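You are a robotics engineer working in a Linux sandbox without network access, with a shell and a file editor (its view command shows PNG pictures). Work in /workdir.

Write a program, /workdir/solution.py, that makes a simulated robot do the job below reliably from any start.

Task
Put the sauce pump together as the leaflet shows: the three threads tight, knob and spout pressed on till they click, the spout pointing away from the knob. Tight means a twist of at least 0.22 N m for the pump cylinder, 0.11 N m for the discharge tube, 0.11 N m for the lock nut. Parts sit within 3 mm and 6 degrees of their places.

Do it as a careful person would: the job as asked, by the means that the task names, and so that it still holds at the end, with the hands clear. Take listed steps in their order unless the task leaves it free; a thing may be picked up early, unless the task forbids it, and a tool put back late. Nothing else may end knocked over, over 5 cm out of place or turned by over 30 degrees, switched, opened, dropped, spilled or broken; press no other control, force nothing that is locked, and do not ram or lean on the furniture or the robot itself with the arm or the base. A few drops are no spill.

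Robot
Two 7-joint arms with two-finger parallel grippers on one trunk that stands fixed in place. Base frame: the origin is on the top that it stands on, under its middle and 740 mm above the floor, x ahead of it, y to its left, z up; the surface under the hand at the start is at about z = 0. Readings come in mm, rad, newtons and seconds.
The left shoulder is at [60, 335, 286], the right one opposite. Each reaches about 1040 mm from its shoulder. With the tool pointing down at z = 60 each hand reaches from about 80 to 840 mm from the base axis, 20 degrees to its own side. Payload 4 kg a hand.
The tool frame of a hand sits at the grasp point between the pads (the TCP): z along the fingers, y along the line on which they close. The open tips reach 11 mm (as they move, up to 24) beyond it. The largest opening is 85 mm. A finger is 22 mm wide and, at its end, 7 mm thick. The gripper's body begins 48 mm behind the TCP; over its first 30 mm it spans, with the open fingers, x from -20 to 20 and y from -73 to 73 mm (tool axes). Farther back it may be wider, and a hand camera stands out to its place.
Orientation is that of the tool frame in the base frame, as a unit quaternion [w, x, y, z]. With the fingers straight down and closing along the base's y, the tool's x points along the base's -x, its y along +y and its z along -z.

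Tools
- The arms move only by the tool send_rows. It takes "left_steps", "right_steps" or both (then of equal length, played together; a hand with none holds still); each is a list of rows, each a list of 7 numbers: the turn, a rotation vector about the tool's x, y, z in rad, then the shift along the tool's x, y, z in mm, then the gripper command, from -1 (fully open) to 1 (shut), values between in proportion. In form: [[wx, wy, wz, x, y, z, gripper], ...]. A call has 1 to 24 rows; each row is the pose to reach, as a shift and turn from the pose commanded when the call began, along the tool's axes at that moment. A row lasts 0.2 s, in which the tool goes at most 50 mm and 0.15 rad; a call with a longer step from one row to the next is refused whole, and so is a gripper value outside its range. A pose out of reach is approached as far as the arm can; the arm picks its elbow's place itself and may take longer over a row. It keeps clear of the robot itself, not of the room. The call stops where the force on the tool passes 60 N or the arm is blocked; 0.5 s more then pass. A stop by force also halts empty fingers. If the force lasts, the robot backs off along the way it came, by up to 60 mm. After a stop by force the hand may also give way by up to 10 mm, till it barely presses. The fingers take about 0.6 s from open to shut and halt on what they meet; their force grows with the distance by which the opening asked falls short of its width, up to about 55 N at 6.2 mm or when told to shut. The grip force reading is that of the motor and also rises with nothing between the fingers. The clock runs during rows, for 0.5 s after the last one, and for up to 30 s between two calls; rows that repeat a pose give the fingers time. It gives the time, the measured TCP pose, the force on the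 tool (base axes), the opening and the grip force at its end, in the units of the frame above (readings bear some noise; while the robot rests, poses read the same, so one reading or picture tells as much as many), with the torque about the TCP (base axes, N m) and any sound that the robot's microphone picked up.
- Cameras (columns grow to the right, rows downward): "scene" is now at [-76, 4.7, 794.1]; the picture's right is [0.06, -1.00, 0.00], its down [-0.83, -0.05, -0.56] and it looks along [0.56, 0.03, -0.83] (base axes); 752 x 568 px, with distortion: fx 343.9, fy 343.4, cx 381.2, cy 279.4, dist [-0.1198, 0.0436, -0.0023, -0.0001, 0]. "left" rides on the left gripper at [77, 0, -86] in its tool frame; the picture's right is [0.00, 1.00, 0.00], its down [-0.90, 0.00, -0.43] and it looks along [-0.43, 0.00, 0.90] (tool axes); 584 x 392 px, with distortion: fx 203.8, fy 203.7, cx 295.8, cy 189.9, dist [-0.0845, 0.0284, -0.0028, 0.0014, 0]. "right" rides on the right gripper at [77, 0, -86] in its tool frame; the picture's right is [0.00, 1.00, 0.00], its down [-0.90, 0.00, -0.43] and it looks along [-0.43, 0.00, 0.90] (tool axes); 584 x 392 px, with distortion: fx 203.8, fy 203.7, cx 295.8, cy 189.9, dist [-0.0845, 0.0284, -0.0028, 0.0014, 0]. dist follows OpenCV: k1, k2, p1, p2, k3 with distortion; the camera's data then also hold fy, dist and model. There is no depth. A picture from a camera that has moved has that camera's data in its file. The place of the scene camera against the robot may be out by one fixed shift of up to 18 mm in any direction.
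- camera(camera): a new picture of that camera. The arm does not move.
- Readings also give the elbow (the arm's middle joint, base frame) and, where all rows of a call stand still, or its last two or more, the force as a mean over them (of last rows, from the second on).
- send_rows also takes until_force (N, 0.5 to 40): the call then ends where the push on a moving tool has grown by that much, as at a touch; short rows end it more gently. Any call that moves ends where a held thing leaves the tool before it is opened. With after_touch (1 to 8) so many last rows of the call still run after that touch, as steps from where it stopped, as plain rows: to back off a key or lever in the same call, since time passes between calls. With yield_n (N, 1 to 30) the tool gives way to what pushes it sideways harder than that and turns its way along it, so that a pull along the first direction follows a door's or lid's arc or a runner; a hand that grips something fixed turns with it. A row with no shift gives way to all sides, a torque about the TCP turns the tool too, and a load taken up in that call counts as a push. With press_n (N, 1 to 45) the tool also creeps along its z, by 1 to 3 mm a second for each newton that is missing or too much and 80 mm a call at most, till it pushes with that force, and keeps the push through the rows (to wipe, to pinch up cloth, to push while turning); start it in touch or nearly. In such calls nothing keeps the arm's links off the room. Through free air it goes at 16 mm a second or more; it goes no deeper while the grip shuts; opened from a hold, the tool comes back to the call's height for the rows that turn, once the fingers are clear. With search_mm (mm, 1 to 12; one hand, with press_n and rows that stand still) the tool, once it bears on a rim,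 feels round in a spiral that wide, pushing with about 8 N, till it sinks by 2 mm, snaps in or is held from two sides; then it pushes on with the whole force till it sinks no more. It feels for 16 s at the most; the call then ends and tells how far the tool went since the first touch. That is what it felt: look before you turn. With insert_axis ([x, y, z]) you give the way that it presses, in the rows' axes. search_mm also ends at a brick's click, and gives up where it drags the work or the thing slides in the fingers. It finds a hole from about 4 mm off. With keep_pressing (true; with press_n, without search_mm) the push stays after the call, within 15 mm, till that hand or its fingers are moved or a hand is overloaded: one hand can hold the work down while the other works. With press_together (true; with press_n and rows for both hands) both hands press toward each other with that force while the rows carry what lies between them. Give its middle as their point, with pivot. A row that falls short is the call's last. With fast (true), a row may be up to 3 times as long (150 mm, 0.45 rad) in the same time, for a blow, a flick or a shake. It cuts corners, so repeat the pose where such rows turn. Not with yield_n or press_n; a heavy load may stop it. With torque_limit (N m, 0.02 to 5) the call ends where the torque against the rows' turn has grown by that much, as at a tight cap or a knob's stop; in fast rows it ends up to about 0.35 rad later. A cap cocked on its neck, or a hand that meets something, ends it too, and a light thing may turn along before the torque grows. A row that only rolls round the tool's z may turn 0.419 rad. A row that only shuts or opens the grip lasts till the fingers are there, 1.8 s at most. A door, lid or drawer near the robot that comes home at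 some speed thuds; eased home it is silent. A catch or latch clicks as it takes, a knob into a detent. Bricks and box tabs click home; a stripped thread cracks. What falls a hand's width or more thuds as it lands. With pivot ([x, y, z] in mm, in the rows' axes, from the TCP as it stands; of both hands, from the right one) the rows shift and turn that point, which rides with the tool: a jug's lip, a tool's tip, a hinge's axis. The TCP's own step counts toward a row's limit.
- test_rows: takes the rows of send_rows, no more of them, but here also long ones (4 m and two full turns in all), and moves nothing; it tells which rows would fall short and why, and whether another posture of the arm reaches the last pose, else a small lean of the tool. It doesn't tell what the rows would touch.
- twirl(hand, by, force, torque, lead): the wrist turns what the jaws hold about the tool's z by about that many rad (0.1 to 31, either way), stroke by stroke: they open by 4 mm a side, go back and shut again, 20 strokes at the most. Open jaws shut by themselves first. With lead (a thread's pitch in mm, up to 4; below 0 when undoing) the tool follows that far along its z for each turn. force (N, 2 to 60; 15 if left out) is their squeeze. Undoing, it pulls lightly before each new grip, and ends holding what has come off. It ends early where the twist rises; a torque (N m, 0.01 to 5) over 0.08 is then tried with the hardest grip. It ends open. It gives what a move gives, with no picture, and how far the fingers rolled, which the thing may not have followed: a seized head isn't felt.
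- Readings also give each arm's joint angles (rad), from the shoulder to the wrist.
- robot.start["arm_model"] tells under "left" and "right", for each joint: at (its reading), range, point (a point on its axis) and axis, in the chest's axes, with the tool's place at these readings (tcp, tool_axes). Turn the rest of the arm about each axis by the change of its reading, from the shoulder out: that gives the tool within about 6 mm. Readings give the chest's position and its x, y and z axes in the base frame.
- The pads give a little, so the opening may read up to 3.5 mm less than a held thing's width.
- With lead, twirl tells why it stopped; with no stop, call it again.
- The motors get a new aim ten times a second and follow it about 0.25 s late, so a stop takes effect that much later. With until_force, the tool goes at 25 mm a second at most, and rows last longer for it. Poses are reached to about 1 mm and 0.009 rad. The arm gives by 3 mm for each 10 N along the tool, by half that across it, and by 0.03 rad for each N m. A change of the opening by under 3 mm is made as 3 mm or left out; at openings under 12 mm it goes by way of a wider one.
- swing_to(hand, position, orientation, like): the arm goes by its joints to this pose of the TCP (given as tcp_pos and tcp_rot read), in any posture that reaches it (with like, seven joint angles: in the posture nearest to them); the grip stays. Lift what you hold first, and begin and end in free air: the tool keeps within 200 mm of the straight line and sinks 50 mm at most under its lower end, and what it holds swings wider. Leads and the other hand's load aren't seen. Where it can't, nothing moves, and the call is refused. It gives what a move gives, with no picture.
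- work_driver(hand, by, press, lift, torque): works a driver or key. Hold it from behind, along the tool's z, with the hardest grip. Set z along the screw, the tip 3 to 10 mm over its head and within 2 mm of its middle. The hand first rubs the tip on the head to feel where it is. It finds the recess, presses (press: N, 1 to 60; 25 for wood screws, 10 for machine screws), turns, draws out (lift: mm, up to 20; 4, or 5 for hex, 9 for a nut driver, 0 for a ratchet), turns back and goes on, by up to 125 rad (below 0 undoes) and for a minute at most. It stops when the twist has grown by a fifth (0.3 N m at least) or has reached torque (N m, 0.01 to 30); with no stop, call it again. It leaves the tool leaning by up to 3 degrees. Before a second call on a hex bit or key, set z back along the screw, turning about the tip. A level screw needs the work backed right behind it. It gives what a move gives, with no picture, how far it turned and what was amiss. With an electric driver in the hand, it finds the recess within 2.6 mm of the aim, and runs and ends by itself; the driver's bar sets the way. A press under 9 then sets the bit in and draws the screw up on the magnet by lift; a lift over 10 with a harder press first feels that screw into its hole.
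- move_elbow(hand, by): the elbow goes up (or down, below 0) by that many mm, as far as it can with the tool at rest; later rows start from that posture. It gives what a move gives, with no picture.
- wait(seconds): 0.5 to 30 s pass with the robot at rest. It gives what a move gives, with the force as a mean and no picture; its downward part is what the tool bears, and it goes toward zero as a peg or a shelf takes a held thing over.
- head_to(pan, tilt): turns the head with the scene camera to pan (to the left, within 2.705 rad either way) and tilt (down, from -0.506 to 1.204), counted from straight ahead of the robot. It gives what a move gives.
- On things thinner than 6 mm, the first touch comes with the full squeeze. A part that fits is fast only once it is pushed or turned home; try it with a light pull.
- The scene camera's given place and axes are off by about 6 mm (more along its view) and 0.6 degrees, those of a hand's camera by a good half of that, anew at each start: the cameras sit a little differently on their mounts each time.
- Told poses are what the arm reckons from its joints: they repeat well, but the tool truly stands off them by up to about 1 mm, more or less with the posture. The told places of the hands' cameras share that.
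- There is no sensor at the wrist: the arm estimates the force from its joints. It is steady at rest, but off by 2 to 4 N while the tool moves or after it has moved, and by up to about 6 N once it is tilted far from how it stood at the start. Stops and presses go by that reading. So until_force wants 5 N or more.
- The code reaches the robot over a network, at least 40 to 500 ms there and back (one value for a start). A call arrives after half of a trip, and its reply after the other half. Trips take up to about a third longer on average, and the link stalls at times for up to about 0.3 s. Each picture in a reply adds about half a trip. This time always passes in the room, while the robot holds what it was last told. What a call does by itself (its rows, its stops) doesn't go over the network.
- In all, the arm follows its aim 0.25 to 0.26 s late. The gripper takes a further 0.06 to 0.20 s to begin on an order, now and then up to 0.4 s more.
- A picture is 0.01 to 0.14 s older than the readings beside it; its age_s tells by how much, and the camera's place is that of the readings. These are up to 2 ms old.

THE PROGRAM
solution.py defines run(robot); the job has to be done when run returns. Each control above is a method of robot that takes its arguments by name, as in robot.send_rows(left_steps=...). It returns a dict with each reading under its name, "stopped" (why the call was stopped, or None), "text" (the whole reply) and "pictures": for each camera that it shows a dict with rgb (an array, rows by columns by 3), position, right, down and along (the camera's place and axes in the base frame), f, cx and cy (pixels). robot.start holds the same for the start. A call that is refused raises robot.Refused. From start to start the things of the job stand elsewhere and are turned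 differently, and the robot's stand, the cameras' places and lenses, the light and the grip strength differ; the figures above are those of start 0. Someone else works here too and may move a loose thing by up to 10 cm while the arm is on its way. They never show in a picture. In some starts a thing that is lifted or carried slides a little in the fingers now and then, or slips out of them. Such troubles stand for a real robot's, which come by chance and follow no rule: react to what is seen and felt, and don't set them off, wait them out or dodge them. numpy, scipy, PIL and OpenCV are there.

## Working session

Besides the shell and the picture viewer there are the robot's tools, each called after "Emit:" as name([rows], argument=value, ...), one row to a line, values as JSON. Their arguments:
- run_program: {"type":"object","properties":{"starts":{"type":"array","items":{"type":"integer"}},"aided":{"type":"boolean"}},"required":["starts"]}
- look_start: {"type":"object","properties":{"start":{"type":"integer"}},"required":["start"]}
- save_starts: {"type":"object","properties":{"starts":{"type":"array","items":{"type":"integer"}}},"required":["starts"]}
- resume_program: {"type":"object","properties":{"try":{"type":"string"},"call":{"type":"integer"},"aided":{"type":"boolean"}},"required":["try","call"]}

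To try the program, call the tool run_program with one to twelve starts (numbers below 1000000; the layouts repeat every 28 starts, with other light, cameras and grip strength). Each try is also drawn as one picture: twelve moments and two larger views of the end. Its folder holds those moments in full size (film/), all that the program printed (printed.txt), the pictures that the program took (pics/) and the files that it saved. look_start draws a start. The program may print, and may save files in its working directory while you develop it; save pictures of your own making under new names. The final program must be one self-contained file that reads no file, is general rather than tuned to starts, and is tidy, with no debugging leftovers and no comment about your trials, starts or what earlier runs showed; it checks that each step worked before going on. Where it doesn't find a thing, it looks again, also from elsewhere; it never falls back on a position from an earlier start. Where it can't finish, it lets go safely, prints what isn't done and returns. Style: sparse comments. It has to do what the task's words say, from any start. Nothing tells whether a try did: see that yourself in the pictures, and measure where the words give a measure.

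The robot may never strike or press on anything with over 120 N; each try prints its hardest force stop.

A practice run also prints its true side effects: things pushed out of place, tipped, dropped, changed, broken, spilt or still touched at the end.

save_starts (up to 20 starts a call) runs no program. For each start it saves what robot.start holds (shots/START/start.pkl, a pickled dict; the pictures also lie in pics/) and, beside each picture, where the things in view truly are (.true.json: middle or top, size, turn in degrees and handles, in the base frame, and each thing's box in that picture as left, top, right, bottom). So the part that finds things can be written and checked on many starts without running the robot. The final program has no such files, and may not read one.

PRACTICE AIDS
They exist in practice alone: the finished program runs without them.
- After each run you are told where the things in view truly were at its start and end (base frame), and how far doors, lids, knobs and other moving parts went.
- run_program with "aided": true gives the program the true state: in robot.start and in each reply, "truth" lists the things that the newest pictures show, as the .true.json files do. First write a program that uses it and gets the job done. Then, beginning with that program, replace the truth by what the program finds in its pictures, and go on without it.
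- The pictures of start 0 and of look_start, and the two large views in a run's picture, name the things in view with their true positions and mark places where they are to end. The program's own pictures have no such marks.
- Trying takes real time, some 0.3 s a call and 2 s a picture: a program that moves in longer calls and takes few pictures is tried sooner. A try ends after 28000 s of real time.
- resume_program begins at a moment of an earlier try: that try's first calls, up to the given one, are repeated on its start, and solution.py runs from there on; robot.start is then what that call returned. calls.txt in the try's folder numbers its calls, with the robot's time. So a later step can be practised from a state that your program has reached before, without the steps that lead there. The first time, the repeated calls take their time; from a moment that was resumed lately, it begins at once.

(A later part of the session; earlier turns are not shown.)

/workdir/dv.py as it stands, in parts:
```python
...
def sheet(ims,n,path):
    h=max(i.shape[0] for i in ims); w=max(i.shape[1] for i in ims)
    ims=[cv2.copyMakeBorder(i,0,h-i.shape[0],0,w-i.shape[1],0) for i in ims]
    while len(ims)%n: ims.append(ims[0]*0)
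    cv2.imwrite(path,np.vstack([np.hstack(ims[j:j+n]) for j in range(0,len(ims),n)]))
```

Emit:
run_program(starts=[0,1,4,5,8,9,10,14,16,20,24,27])

```text
start 0: the program ran to its end; ended at 131 s after 67 calls; force stops 0; side effects: none; picture: runs/011_start0/film.png
truly, at the start (base frame, mm): large valve ball middle [496.0, 169.0, 20.0], turned 116.0 degrees; small valve ball middle [296.0, -35.0, 7.0], turned -10.0 degrees; cylinder seal middle [651.0, -28.0, 23.0], turned 135.0 degrees; plunger middle [651.0, -170.0, 96.0], turned -152.0 degrees; bridge plate middle [435.0, 230.0, 24.0], turned 135.0 degrees; guide bush middle [648.0, 74.0, 20.0], turned 135.0 degrees; gauging collar middle [752.0, -108.0, 22.0], turned 135.0 degrees; gauging collar middle [706.0, -154.0, 22.0], turned 135.0 degrees; return spring middle [538.0, -167.0, 37.0], turned 110.0 degrees; spring washer middle [516.0, 106.0, 24.0], turned 135.0 degrees; pump cylinder middle [588.0, -62.0, 33.0], turned -71.0 degrees; discharge tube middle [624.0, -96.0, 25.0], turned -75.0 degrees; lock nut middle [332.0, 60.0, 18.0], turned -134.0 degrees; pump knob middle [347.0, 165.0, 28.0], turned -57.0 degrees; pump spout middle [243.0, 91.0, 20.0], turned 24.0 degrees; sauce pump leaflet middle [354.0, -260.0, 133.0], turned 131.0 degrees
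truly, at the end (base frame, mm): large valve ball middle [496.0, 169.0, 20.0], turned 116.0 degrees; small valve ball middle [296.0, -35.0, 7.0], turned -10.0 degrees; cylinder seal middle [651.0, -28.0, 23.0], turned 135.0 degrees; plunger middle [651.0, -170.0, 96.0], turned -152.0 degrees; bridge plate middle [435.0, 230.0, 24.0], turned 135.0 degrees; guide bush middle [648.0, 74.0, 20.0], turned 135.0 degrees; gauging collar middle [752.0, -108.0, 22.0], turned 135.0 degrees; gauging collar middle [706.0, -154.0, 22.0], turned 135.0 degrees; return spring middle [538.0, -167.0, 37.0], turned 110.0 degrees; spring washer middle [516.0, 106.0, 24.0], turned 135.0 degrees; pump cylinder middle [588.0, -62.0, 33.0], turned -71.0 degrees; discharge tube middle [624.0, -96.0, 25.0], turned -75.0 degrees; lock nut middle [332.0, 60.0, 18.0], turned -134.0 degrees; pump knob middle [347.0, 165.0, 28.0], turned -57.0 degrees; pump spout middle [243.0, 91.0, 20.0], turned 24.0 degrees; pump drying board middle [516.0, 21.0, 13.0], turned 135.0 degrees

start 1: the program ran to its end; ended at 133 s after 67 calls; force stops 0; side effects: none; picture: runs/011_start1/film.png
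truly, at the start (base frame, mm): large valve ball middle [807.0, -57.0, 8.0], turned 0.0 degrees; small valve ball middle [480.0, 141.0, 19.0], turned 83.0 degrees; cylinder seal middle [651.0, -28.0, 23.0], turned 135.0 degrees; plunger middle [481.0, -112.0, 96.0], turned 40.0 degrees; bridge plate middle [435.0, 230.0, 24.0], turned 135.0 degrees; guide bush middle [726.0, -27.0, 20.0], turned -178.0 degrees; gauging collar middle [752.0, -108.0, 22.0], turned 135.0 degrees; gauging collar middle [706.0, -154.0, 22.0], turned 135.0 degrees; return spring middle [599.0, 177.0, 8.0], turned -32.0 degrees; spring washer middle [516.0, 106.0, 24.0], turned 135.0 degrees; pump cylinder middle [608.0, -253.0, 33.0], turned 12.0 degrees; discharge tube middle [243.0, 118.0, 23.0], turned -159.0 degrees; lock nut middle [416.0, 162.0, 18.0], turned -143.0 degrees; pump knob middle [401.0, -30.0, 28.0], turned -44.0 degrees; pump spout middle [360.0, 39.0, 21.0], turned 179.0 degrees; sauce pump leaflet middle [239.0, -150.0, 133.0], turned 136.0 degrees
truly, at the end (base frame, mm): large valve ball middle [807.0, -57.0, 8.0], turned 0.0 degrees; small valve ball middle [480.0, 141.0, 19.0], turned 83.0 degrees; cylinder seal middle [651.0, -28.0, 23.0], turned 135.0 degrees; plunger middle [481.0, -112.0, 96.0], turned 40.0 degrees; bridge plate middle [435.0, 230.0, 24.0], turned 135.0 degrees; guide bush middle [726.0, -27.0, 20.0], turned -178.0 degrees; gauging collar middle [752.0, -108.0, 22.0], turned 135.0 degrees; gauging collar middle [706.0, -154.0, 22.0], turned 135.0 degrees; return spring middle [599.0, 177.0, 8.0], turned -32.0 degrees; spring washer middle [516.0, 106.0, 24.0], turned 135.0 degrees; pump cylinder middle [608.0, -253.0, 33.0], turned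 12.0 degrees; discharge tube middle [243.0, 118.0, 23.0], turned -159.0 degrees; lock nut middle [416.0, 162.0, 18.0], turned -143.0 degrees; pump knob middle [401.0, -30.0, 28.0], turned -44.0 degrees; pump spout middle [360.0, 39.0, 21.0], turned 179.0 degrees; pump drying board middle [516.0, 21.0, 13.0], turned 135.0 degrees

start 4: the program crashed; ended at 52 s after 31 calls; force stops 0; side effects: none; picture: runs/011_start4/film.png
truly, at the start (base frame, mm): large valve ball middle [612.0, 84.0, 20.0], turned 103.0 degrees; small valve ball middle [644.0, 33.0, 19.0], turned 103.0 degrees; cylinder seal middle [615.0, 7.0, 23.0], turned 135.0 degrees; plunger middle [713.0, 7.0, 96.0], turned -75.0 degrees; bridge plate middle [399.0, 265.0, 24.0], turned 135.0 degrees; guide bush middle [514.0, -187.0, 13.0], turned -70.0 degrees; gauging collar middle [716.0, -73.0, 22.0], turned 135.0 degrees; gauging collar middle [670.0, -119.0, 22.0], turned 135.0 degrees; return spring middle [402.0, 118.0, 37.0], turned 72.0 degrees; spring washer middle [481.0, 142.0, 24.0], turned 135.0 degrees; pump cylinder middle [436.0, -91.0, 32.0], turned -26.0 degrees; discharge tube middle [263.0, 94.0, 23.0], turned -93.0 degrees; lock nut middle [346.0, 175.0, 18.0], turned -103.0 degrees; pump knob middle [356.0, 1.0, 28.0], turned 65.0 degrees; pump spout middle [223.0, 178.0, 20.0], turned -44.0 degrees; sauce pump leaflet middle [277.0, -184.0, 133.0], turned 141.0 degrees
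truly, at the end (base frame, mm): large valve ball middle [612.0, 84.0, 20.0], turned 103.0 degrees; small valve ball middle [644.0, 33.0, 19.0], turned 103.0 degrees; cylinder seal middle [615.0, 7.0, 23.0], turned 135.0 degrees; plunger middle [713.0, 7.0, 96.0], turned -75.0 degrees; bridge plate middle [399.0, 265.0, 24.0], turned 135.0 degrees; guide bush middle [514.0, -187.0, 13.0], turned -70.0 degrees; gauging collar middle [716.0, -73.0, 22.0], turned 135.0 degrees; gauging collar middle [670.0, -119.0, 22.0], turned 135.0 degrees; return spring middle [402.0, 118.0, 37.0], turned 72.0 degrees; spring washer middle [481.0, 142.0, 24.0], turned 135.0 degrees; pump cylinder middle [436.0, -91.0, 32.0], turned -26.0 degrees; discharge tube middle [263.0, 94.0, 23.0], turned -93.0 degrees; lock nut middle [346.0, 175.0, 18.0], turned -103.0 degrees; pump knob middle [356.0, 1.0, 28.0], turned 65.0 degrees; pump spout middle [223.0, 178.0, 20.0], turned -44.0 degrees; pump body middle [449.0, 25.0, 25.0], turned 135.0 degrees
Traceback (most recent call last):
  File "solution.py", line 492, in run
    if arm is R: R.travel(pose((420,-520,380),axes_from(-UP,-EX)),S)
                 ~~~~~~~~^^^^^^^^^^^^^^^^^^^^^^^^^^^^^^^^^^^^^^^^^^^
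  File "solution.py", line 408, in travel
    raise Trouble(f"the {self.name} arm found no way to {goal[:3, 3].round()}")
<run_path>.Trouble: the right arm found no way to [ 420. -520.  380.]

start 5: the program ran to its end; ended at 150 s after 76 calls; force stops 0; side effects: none; picture: runs/011_start5/film.png
truly, at the start (base frame, mm): large valve ball middle [624.0, 62.0, 20.0], turned -106.0 degrees; small valve ball middle [581.0, -10.0, 19.0], turned -102.0 degrees; cylinder seal middle [651.0, -28.0, 23.0], turned 135.0 degrees; plunger middle [598.0, 106.0, 96.0], turned -83.0 degrees; bridge plate middle [435.0, 230.0, 24.0], turned 135.0 degrees; guide bush middle [537.0, 174.0, 20.0], turned -161.0 degrees; gauging collar middle [752.0, -108.0, 22.0], turned 135.0 degrees; gauging collar middle [706.0, -154.0, 22.0], turned 135.0 degrees; return spring middle [444.0, -142.0, 8.0], turned 149.0 degrees; spring washer middle [516.0, 106.0, 24.0], turned 135.0 degrees; pump cylinder middle [554.0, -66.0, 33.0], turned 139.0 degrees; discharge tube middle [370.0, 137.0, 25.0], turned 118.0 degrees; lock nut middle [346.0, 21.0, 18.0], turned -26.0 degrees; pump knob middle [323.0, 84.0, 28.0], turned -54.0 degrees; pump spout middle [286.0, 181.0, 20.0], turned -72.0 degrees; sauce pump leaflet middle [275.0, -158.0, 133.0], turned 131.0 degrees
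truly, at the end (base frame, mm): large valve ball middle [624.0, 62.0, 20.0], turned -106.0 degrees; cylinder seal middle [651.0, -28.0, 23.0], turned 135.0 degrees; plunger middle [598.0, 106.0, 96.0], turned -83.0 degrees; bridge plate middle [435.0, 230.0, 24.0], turned 135.0 degrees; guide bush middle [537.0, 174.0, 20.0], turned -161.0 degrees; gauging collar middle [752.0, -108.0, 22.0], turned 135.0 degrees; gauging collar middle [706.0, -154.0, 22.0], turned 135.0 degrees; return spring middle [444.0, -142.0, 8.0], turned 149.0 degrees; spring washer middle [516.0, 106.0, 24.0], turned 135.0 degrees; pump cylinder middle [554.0, -66.0, 33.0], turned 139.0 degrees; discharge tube middle [370.0, 137.0, 25.0], turned 118.0 degrees; lock nut middle [346.0, 21.0, 18.0], turned -26.0 degrees; pump knob middle [323.0, 84.0, 28.0], turned -54.0 degrees; pump spout middle [286.0, 181.0, 20.0], turned -72.0 degrees; pump body middle [484.0, -10.0, 25.0], turned 135.0 degrees; pump drying board middle [516.0, 21.0, 13.0], turned 135.0 degrees

start 8: the program ran to its end; ended at 161 s after 69 calls; force stops 0; side effects: none; picture: runs/011_start8/film.png
truly, at the start (base frame, mm): large valve ball middle [386.0, 27.0, 20.0], turned 72.0 degrees; cylinder seal middle [651.0, -28.0, 23.0], turned 135.0 degrees; plunger middle [610.0, -267.0, 96.0], turned 67.0 degrees; bridge plate middle [435.0, 230.0, 24.0], turned 135.0 degrees; guide bush middle [642.0, 41.0, 20.0], turned -141.0 degrees; gauging collar middle [752.0, -108.0, 22.0], turned 135.0 degrees; gauging collar middle [706.0, -154.0, 22.0], turned 135.0 degrees; return spring middle [358.0, -1.0, 37.0], turned 37.0 degrees; spring washer middle [516.0, 106.0, 24.0], turned 135.0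 degrees; pump cylinder middle [772.0, -51.0, 33.0], turned -140.0 degrees; discharge tube middle [487.0, -130.0, 23.0], turned -84.0 degrees; lock nut middle [385.0, 156.0, 18.0], turned -30.0 degrees; pump knob middle [274.0, 277.0, 16.0], turned -16.0 degrees; pump spout middle [553.0, 14.0, 21.0], turned 164.0 degrees; sauce pump leaflet middle [318.0, -220.0, 133.0], turned 140.0 degrees; pump body middle [484.0, -10.0, 25.0], turned 135.0 degrees
truly, at the end (base frame, mm): large valve ball middle [386.0, 27.0, 20.0], turned 72.0 degrees; small valve ball middle [681.0, -65.0, 19.0], turned 141.0 degrees; cylinder seal middle [651.0, -28.0, 23.0], turned 135.0 degrees; plunger middle [610.0, -267.0, 96.0], turned 67.0 degrees; bridge plate middle [435.0, 230.0, 24.0], turned 135.0 degrees; guide bush middle [642.0, 41.0, 20.0], turned -141.0 degrees; gauging collar middle [752.0, -108.0, 22.0], turned 135.0 degrees; gauging collar middle [706.0, -154.0, 22.0], turned 135.0 degrees; return spring middle [358.0, -1.0, 37.0], turned 37.0 degrees; spring washer middle [516.0, 106.0, 24.0], turned 135.0 degrees; pump cylinder middle [772.0, -51.0, 33.0], turned -140.0 degrees; discharge tube middle [487.0, -130.0, 23.0], turned -84.0 degrees; lock nut middle [322.0, 144.0, 18.0], turned -47.0 degrees; pump knob middle [274.0, 277.0, 16.0], turned -16.0 degrees; pump spout middle [553.0, 14.0, 21.0], turned 164.0 degrees; pump drying board middle [516.0, 21.0, 13.0], turned 135.0 degrees

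start 9: the program ran to its end; ended at 144 s after 73 calls; force stops 0; side effects: none; picture: runs/011_start9/film.png
truly, at the start (base frame, mm): large valve ball middle [569.0, -167.0, 20.0], turned 147.0 degrees; small valve ball middle [376.0, 58.0, 19.0], turned 42.0 degrees; cylinder seal middle [651.0, -99.0, 23.0], turned 135.0 degrees; plunger middle [717.0, -404.0, 10.0], turned 44.0 degrees; bridge plate middle [435.0, 159.0, 24.0], turned 135.0 degrees; guide bush middle [618.0, -185.0, 20.0], turned -78.0 degrees; gauging collar middle [752.0, -179.0, 22.0], turned 135.0 degrees; gauging collar middle [706.0, -225.0, 22.0], turned 135.0 degrees; return spring middle [438.0, -145.0, 37.0], turned 47.0 degrees; spring washer middle [516.0, 36.0, 24.0], turned 135.0 degrees; pump cylinder middle [575.0, -235.0, 33.0], turned 71.0 degrees; discharge tube middle [474.0, -182.0, 25.0], turned 82.0 degrees; lock nut middle [539.0, -46.0, 18.0], turned -81.0 degrees; pump knob middle [396.0, -30.0, 28.0], turned -52.0 degrees; pump spout middle [392.0, 88.0, 21.0], turned -37.0 degrees; sauce pump leaflet middle [232.0, -188.0, 133.0], turned 138.0 degrees
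truly, at the end (base frame, mm): large valve ball middle [569.0, -167.0, 20.0], turned 147.0 degrees; small valve ball middle [376.0, 58.0, 19.0], turned 42.0 degrees; cylinder seal middle [651.0, -99.0, 23.0], turned 135.0 degrees; plunger middle [717.0, -404.0, 10.0], turned 44.0 degrees; bridge plate middle [435.0, 159.0, 24.0], turned 135.0 degrees; guide bush middle [618.0, -185.0, 20.0], turned -78.0 degrees; gauging collar middle [752.0, -179.0, 22.0], turned 135.0 degrees; gauging collar middle [706.0, -225.0, 22.0], turned 135.0 degrees; return spring middle [438.0, -145.0, 37.0], turned 47.0 degrees; spring washer middle [516.0, 36.0, 24.0], turned 135.0 degrees; pump cylinder middle [575.0, -235.0, 33.0], turned 71.0 degrees; discharge tube middle [474.0, -182.0, 25.0], turned 82.0 degrees; lock nut middle [539.0, -46.0, 18.0], turned -81.0 degrees; pump knob middle [396.0, -30.0, 28.0], turned -52.0 degrees; pump spout middle [392.0, 88.0, 21.0], turned -37.0 degrees; pump body middle [484.0, -81.0, 25.0], turned 135.0 degrees

start 10: the program ran to its end; ended at 150 s after 77 calls; force stops 0; side effects: none; picture: runs/011_start10/film.png
truly, at the start (base frame, mm): large valve ball middle [545.0, 152.0, 20.0], turned 157.0 degrees; small valve ball middle [554.0, -7.0, 19.0], turned 134.0 degrees; cylinder seal middle [651.0, -28.0, 23.0], turned 135.0 degrees; plunger middle [542.0, 37.0, 96.0], turned -38.0 degrees; bridge plate middle [435.0, 230.0, 24.0], turned 135.0 degrees; guide bush middle [606.0, 90.0, 20.0], turned -107.0 degrees; gauging collar middle [752.0, -108.0, 22.0], turned 135.0 degrees; gauging collar middle [706.0, -154.0, 22.0], turned 135.0 degrees; return spring middle [819.0, -39.0, 8.0], turned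 -46.0 degrees; spring washer middle [516.0, 106.0, 24.0], turned 135.0 degrees; pump cylinder middle [353.0, 35.0, 33.0], turned 128.0 degrees; discharge tube middle [487.0, -117.0, 25.0], turned -174.0 degrees; lock nut middle [694.0, 16.0, 18.0], turned 10.0 degrees; pump knob middle [188.0, 50.0, 16.0], turned 72.0 degrees; pump spout middle [363.0, 162.0, 21.0], turned 171.0 degrees; sauce pump leaflet middle [371.0, -262.0, 133.0], turned 138.0 degrees
truly, at the end (base frame, mm): large valve ball middle [545.0, 152.0, 20.0], turned 157.0 degrees; small valve ball middle [554.0, -7.0, 19.0], turned 134.0 degrees; cylinder seal middle [651.0, -28.0, 23.0], turned 135.0 degrees; plunger middle [542.0, 37.0, 96.0], turned -38.0 degrees; bridge plate middle [435.0, 230.0, 24.0], turned 135.0 degrees; guide bush middle [606.0, 90.0, 20.0], turned -107.0 degrees; gauging collar middle [752.0, -108.0, 22.0], turned 135.0 degrees; gauging collar middle [706.0, -154.0, 22.0], turned 135.0 degrees; return spring middle [819.0, -39.0, 8.0], turned -46.0 degrees; spring washer middle [516.0, 106.0, 24.0], turned 135.0 degrees; pump cylinder middle [353.0, 35.0, 33.0], turned 128.0 degrees; discharge tube middle [487.0, -117.0, 25.0], turned -174.0 degrees; lock nut middle [694.0, 16.0, 18.0], turned 10.0 degrees; pump knob middle [188.0, 50.0, 16.0], turned 72.0 degrees; pump spout middle [363.0, 162.0, 21.0], turned 171.0 degrees; pump drying board middle [516.0, 21.0, 13.0], turned 135.0 degrees

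start 14: the program ran to its end; ended at 172 s after 79 calls; force stops 0; side effects: none; picture: runs/011_start14/film.png
truly, at the start (base frame, mm): large valve ball middle [658.0, 30.0, 20.0], turned 15.0 degrees; small valve ball middle [648.0, -88.0, 19.0], turned -36.0 degrees; cylinder seal middle [686.0, -63.0, 23.0], turned 135.0 degrees; plunger middle [599.0, -34.0, 96.0], turned -137.0 degrees; bridge plate middle [470.0, 195.0, 24.0], turned 135.0 degrees; guide bush middle [794.0, -88.0, 20.0], turned -81.0 degrees; gauging collar middle [787.0, -143.0, 22.0], turned 135.0 degrees; gauging collar middle [741.0, -189.0, 22.0], turned 135.0 degrees; return spring middle [855.0, -76.0, 8.0], turned 139.0 degrees; spring washer middle [552.0, 71.0, 24.0], turned 135.0 degrees; pump cylinder middle [612.0, 102.0, 32.0], turned -99.0 degrees; discharge tube middle [311.0, 131.0, 25.0], turned 132.0 degrees; lock nut middle [539.0, -209.0, 14.0], turned -32.0 degrees; pump knob middle [392.0, 127.0, 28.0], turned -130.0 degrees; pump spout middle [458.0, -102.0, 20.0], turned 19.0 degrees; sauce pump leaflet middle [295.0, -194.0, 133.0], turned 132.0 degrees
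truly, at the end (base frame, mm): large valve ball middle [658.0, 30.0, 20.0], turned 15.0 degrees; small valve ball middle [648.0, -88.0, 19.0], turned -36.0 degrees; cylinder seal middle [686.0, -63.0, 23.0], turned 135.0 degrees; plunger middle [599.0, -34.0, 96.0], turned -137.0 degrees; bridge plate middle [470.0, 195.0, 24.0], turned 135.0 degrees; guide bush middle [794.0, -88.0, 20.0], turned -81.0 degrees; gauging collar middle [787.0, -143.0, 22.0], turned 135.0 degrees; gauging collar middle [741.0, -189.0, 22.0], turned 135.0 degrees; return spring middle [855.0, -76.0, 8.0], turned 139.0 degrees; spring washer middle [552.0, 71.0, 24.0], turned 135.0 degrees; pump cylinder middle [612.0, 103.0, 32.0], turned -98.0 degrees; discharge tube middle [311.0, 131.0, 25.0], turned 132.0 degrees; lock nut middle [539.0, -209.0, 14.0], turned -32.0 degrees; pump knob middle [392.0, 127.0, 28.0], turned -130.0 degrees; pump spout middle [452.0, -105.0, 22.0], turned 20.0 degrees; pump drying board middle [552.0, -14.0, 13.0], turned 135.0 degrees

start 16: the program ran to its end; ended at 118 s after 51 calls; force stops 0; side effects: none; picture: runs/011_start16/film.png
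truly, at the start (base frame, mm): large valve ball middle [560.0, -170.0, 20.0], turned -177.0 degrees; cylinder seal middle [686.0, -64.0, 23.0], turned 135.0 degrees; plunger middle [646.0, 42.0, 96.0], turned 11.0 degrees; bridge plate middle [470.0, 194.0, 24.0], turned 135.0 degrees; guide bush middle [802.0, -207.0, 13.0], turned -138.0 degrees; gauging collar middle [787.0, -144.0, 22.0], turned 135.0 degrees; gauging collar middle [741.0, -190.0, 22.0], turned 135.0 degrees; return spring middle [414.0, -66.0, 37.0], turned 48.0 degrees; spring washer middle [552.0, 71.0, 24.0], turned 135.0 degrees; pump cylinder middle [506.0, -134.0, 33.0], turned 45.0 degrees; discharge tube middle [386.0, 112.0, 25.0], turned 71.0 degrees; lock nut middle [318.0, 1.0, 13.0], turned 128.0 degrees; pump knob middle [317.0, 155.0, 28.0], turned 111.0 degrees; pump spout middle [531.0, 107.0, 21.0], turned 62.0 degrees; sauce pump leaflet middle [361.0, -245.0, 133.0], turned 138.0 degrees; pump body middle [520.0, -46.0, 25.0], turned 135.0 degrees
truly, at the end (base frame, mm): large valve ball middle [560.0, -170.0, 20.0], turned -177.0 degrees; cylinder seal middle [686.0, -64.0, 23.0], turned 135.0 degrees; plunger middle [646.0, 42.0, 96.0], turned 11.0 degrees; bridge plate middle [470.0, 194.0, 24.0], turned 135.0 degrees; guide bush middle [802.0, -207.0, 13.0], turned -138.0 degrees; gauging collar middle [787.0, -144.0, 22.0], turned 135.0 degrees; gauging collar middle [741.0, -190.0, 22.0], turned 135.0 degrees; return spring middle [414.0, -66.0, 37.0], turned 48.0 degrees; spring washer middle [552.0, 71.0, 24.0], turned 135.0 degrees; pump cylinder middle [506.0, -134.0, 33.0], turned 45.0 degrees; discharge tube middle [386.0, 112.0, 25.0], turned 71.0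 degrees; lock nut middle [318.0, 1.0, 13.0], turned 128.0 degrees; pump knob middle [317.0, 155.0, 28.0], turned 111.0 degrees; pump spout middle [531.0, 107.0, 21.0], turned 62.0 degrees; pump body middle [520.0, -46.0, 25.0], turned 135.0 degrees; pump drying board middle [552.0, -14.0, 13.0], turned 135.0 degrees

start 20: the program crashed; ended at 63 s after 37 calls; force stops 0; side effects: none; picture: runs/011_start20/film.png
truly, at the start (base frame, mm): large valve ball middle [626.0, 54.0, 20.0], turned -12.0 degrees; small valve ball middle [431.0, -49.0, 19.0], turned -132.0 degrees; cylinder seal middle [651.0, -28.0, 23.0], turned 135.0 degrees; plunger middle [609.0, -71.0, 96.0], turned -154.0 degrees; bridge plate middle [435.0, 230.0, 24.0], turned 135.0 degrees; guide bush middle [529.0, -202.0, 13.0], turned 62.0 degrees; gauging collar middle [752.0, -108.0, 22.0], turned 135.0 degrees; gauging collar middle [706.0, -154.0, 22.0], turned 135.0 degrees; return spring middle [351.0, 4.0, 37.0], turned 16.0 degrees; spring washer middle [516.0, 106.0, 24.0], turned 135.0 degrees; pump cylinder middle [773.0, -51.0, 33.0], turned -104.0 degrees; discharge tube middle [268.0, 90.0, 23.0], turned -104.0 degrees; lock nut middle [297.0, 22.0, 13.0], turned -42.0 degrees; pump knob middle [329.0, 237.0, 28.0], turned -159.0 degrees; pump spout middle [371.0, 131.0, 21.0], turned 135.0 degrees; sauce pump leaflet middle [361.0, -254.0, 133.0], turned 130.0 degrees
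truly, at the end (base frame, mm): large valve ball middle [626.0, 54.0, 20.0], turned -12.0 degrees; small valve ball middle [431.0, -49.0, 19.0], turned -132.0 degrees; cylinder seal middle [651.0, -28.0, 23.0], turned 135.0 degrees; plunger middle [609.0, -71.0, 96.0], turned -154.0 degrees; bridge plate middle [435.0, 230.0, 24.0], turned 135.0 degrees; guide bush middle [529.0, -202.0, 13.0], turned 62.0 degrees; gauging collar middle [752.0, -108.0, 22.0], turned 135.0 degrees; gauging collar middle [706.0, -154.0, 22.0], turned 135.0 degrees; return spring middle [351.0, 4.0, 37.0], turned 16.0 degrees; spring washer middle [516.0, 106.0, 24.0], turned 135.0 degrees; pump cylinder middle [773.0, -51.0, 33.0], turned -104.0 degrees; discharge tube middle [268.0, 90.0, 23.0], turned -104.0 degrees; lock nut middle [297.0, 22.0, 13.0], turned -42.0 degrees; pump knob middle [329.0, 237.0, 28.0], turned -159.0 degrees; pump spout middle [371.0, 131.0, 21.0], turned 135.0 degrees; pump body middle [484.0, -10.0, 25.0], turned 135.0 degrees
Traceback (most recent call last):
  File "solution.py", line 492, in run
    if arm is R: R.travel(pose((420,-520,380),axes_from(-UP,-EX)),S)
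                 ~~~~~~~~^^^^^^^^^^^^^^^^^^^^^^^^^^^^^^^^^^^^^^^^^^^
  File "solution.py", line 408, in travel
    raise Trouble(f"the {self.name} arm found no way to {goal[:3, 3].round()}")
<run_path>.Trouble: the right arm found no way to [ 420. -520.  380.]

start 24: the program crashed; ended at 80 s after 39 calls; force stops 0; side effects: none; picture: runs/011_start24/film.png
truly, at the start (base frame, mm): large valve ball middle [370.0, 211.0, 20.0], turned -158.0 degrees; small valve ball middle [396.0, 144.0, 19.0], turned 3.0 degrees; cylinder seal middle [651.0, -28.0, 23.0], turned 135.0 degrees; plunger middle [897.0, -160.0, 10.0], turned -135.0 degrees; bridge plate middle [435.0, 230.0, 24.0], turned 135.0 degrees; guide bush middle [539.0, -155.0, 20.0], turned -158.0 degrees; gauging collar middle [752.0, -108.0, 22.0], turned 135.0 degrees; gauging collar middle [706.0, -154.0, 22.0], turned 135.0 degrees; return spring middle [700.0, 16.0, 37.0], turned -4.0 degrees; spring washer middle [516.0, 106.0, 24.0], turned 135.0 degrees; pump cylinder middle [435.0, -135.0, 26.0], turned -167.0 degrees; discharge tube middle [257.0, 163.0, 23.0], turned 103.0 degrees; lock nut middle [626.0, 101.0, 18.0], turned -141.0 degrees; pump knob middle [353.0, 117.0, 28.0], turned -34.0 degrees; pump spout middle [395.0, -64.0, 17.0], turned 119.0 degrees; sauce pump leaflet middle [256.0, -158.0, 133.0], turned 140.0 degrees
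truly, at the end (base frame, mm): large valve ball middle [370.0, 211.0, 20.0], turned -158.0 degrees; small valve ball middle [396.0, 144.0, 19.0], turned 3.0 degrees; cylinder seal middle [651.0, -28.0, 23.0], turned 135.0 degrees; plunger middle [897.0, -160.0, 10.0], turned -135.0 degrees; bridge plate middle [435.0, 230.0, 24.0], turned 135.0 degrees; guide bush middle [600.0, -175.0, 20.0], turned -158.0 degrees; gauging collar middle [752.0, -108.0, 22.0], turned 135.0 degrees; gauging collar middle [706.0, -154.0, 22.0], turned 135.0 degrees; return spring middle [700.0, 16.0, 37.0], turned -4.0 degrees; spring washer middle [516.0, 106.0, 24.0], turned 135.0 degrees; pump cylinder middle [435.0, -135.0, 26.0], turned -167.0 degrees; discharge tube middle [257.0, 163.0, 23.0], turned 103.0 degrees; lock nut middle [626.0, 101.0, 18.0], turned -141.0 degrees; pump knob middle [353.0, 117.0, 28.0], turned -34.0 degrees; pump spout middle [395.0, -64.0, 17.0], turned 119.0 degrees; pump body middle [484.0, -10.0, 25.0], turned 135.0 degrees
Traceback (most recent call last):
  File "solution.py", line 492, in run
    if arm is R: R.travel(pose((420,-520,380),axes_from(-UP,-EX)),S)
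                 ~~~~~~~~^^^^^^^^^^^^^^^^^^^^^^^^^^^^^^^^^^^^^^^^^^^
  File "solution.py", line 408, in travel
    raise Trouble(f"the {self.name} arm found no way to {goal[:3, 3].round()}")
<run_path>.Trouble: the right arm found no way to [ 420. -520.  380.]

start 27: the program ran to its end; ended at 136 s after 71 calls; force stops 0; side effects: none; picture: runs/011_start27/film.png
truly, at the start (base frame, mm): large valve ball middle [336.0, 243.0, 20.0], turned -86.0 degrees; small valve ball middle [411.0, -27.0, 19.0], turned 13.0 degrees; cylinder seal middle [615.0, 7.0, 23.0], turned 135.0 degrees; plunger middle [591.0, -237.0, 96.0], turned -94.0 degrees; bridge plate middle [399.0, 265.0, 24.0], turned 135.0 degrees; guide bush middle [780.0, 35.0, 8.0], turned 52.0 degrees; gauging collar middle [716.0, -73.0, 22.0], turned 135.0 degrees; gauging collar middle [670.0, -119.0, 22.0], turned 135.0 degrees; return spring middle [549.0, -12.0, 37.0], turned 160.0 degrees; spring washer middle [481.0, 142.0, 24.0], turned 135.0 degrees; pump cylinder middle [510.0, -97.0, 33.0], turned -112.0 degrees; discharge tube middle [255.0, 122.0, 25.0], turned -35.0 degrees; lock nut middle [332.0, 169.0, 18.0], turned 79.0 degrees; pump knob middle [339.0, 40.0, 28.0], turned -155.0 degrees; pump spout middle [192.0, 197.0, 15.0], turned 58.0 degrees; sauce pump leaflet middle [298.0, -206.0, 133.0], turned 150.0 degrees
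truly, at the end (base frame, mm): large valve ball middle [336.0, 243.0, 20.0], turned -86.0 degrees; small valve ball middle [411.0, -27.0, 19.0], turned 13.0 degrees; cylinder seal middle [615.0, 7.0, 23.0], turned 135.0 degrees; plunger middle [591.0, -237.0, 96.0], turned -94.0 degrees; bridge plate middle [399.0, 265.0, 24.0], turned 135.0 degrees; guide bush middle [780.0, 35.0, 8.0], turned 52.0 degrees; gauging collar middle [716.0, -73.0, 22.0], turned 135.0 degrees; gauging collar middle [670.0, -119.0, 22.0], turned 135.0 degrees; return spring middle [549.0, -12.0, 37.0], turned 160.0 degrees; spring washer middle [481.0, 142.0, 24.0], turned 135.0 degrees; pump cylinder middle [510.0, -97.0, 33.0], turned -112.0 degrees; discharge tube middle [255.0, 122.0, 25.0], turned -35.0 degrees; lock nut middle [332.0, 169.0, 18.0], turned 79.0 degrees; pump knob middle [339.0, 40.0, 28.0], turned -155.0 degrees; pump spout middle [192.0, 197.0, 15.0], turned 58.0 degrees; pump drying board middle [481.0, 57.0, 13.0], turned 135.0 degrees
```

```bash
cd /workdir
python3 - <<'E'
from dv import *
ims=[]
for st,names in ((1,['return spring','discharge tube']),(5,['return spring','pump knob']),(8,['pump knob','pump cylinder']),(9,['plunger']),(14,['lock nut','return spring']),(16,['lock nut','guide bush']),(27,['guide bush','pump spout']),(10,['discharge tube','pump spout'])):
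    D=pickle.load(open(f'runs/011_start{st}/shots.pkl','rb'))
    for s in D['shots'][D['ns']:]:
        if s['tag'] in names:
            im=s['p']['rgb'][...,::-1][190-55:190+55,296-70:296+70]
            im=cv2.resize(im,None,fx=2.3,fy=2.3,interpolation=cv2.INTER_CUBIC); cv2.putText(im,f"{st} {s['tag']}",(2,14),0,.5,(0,255,0)); ims.append(im)
sheet(ims,6,'v/a.png')
E
```

```text
(no output)
```

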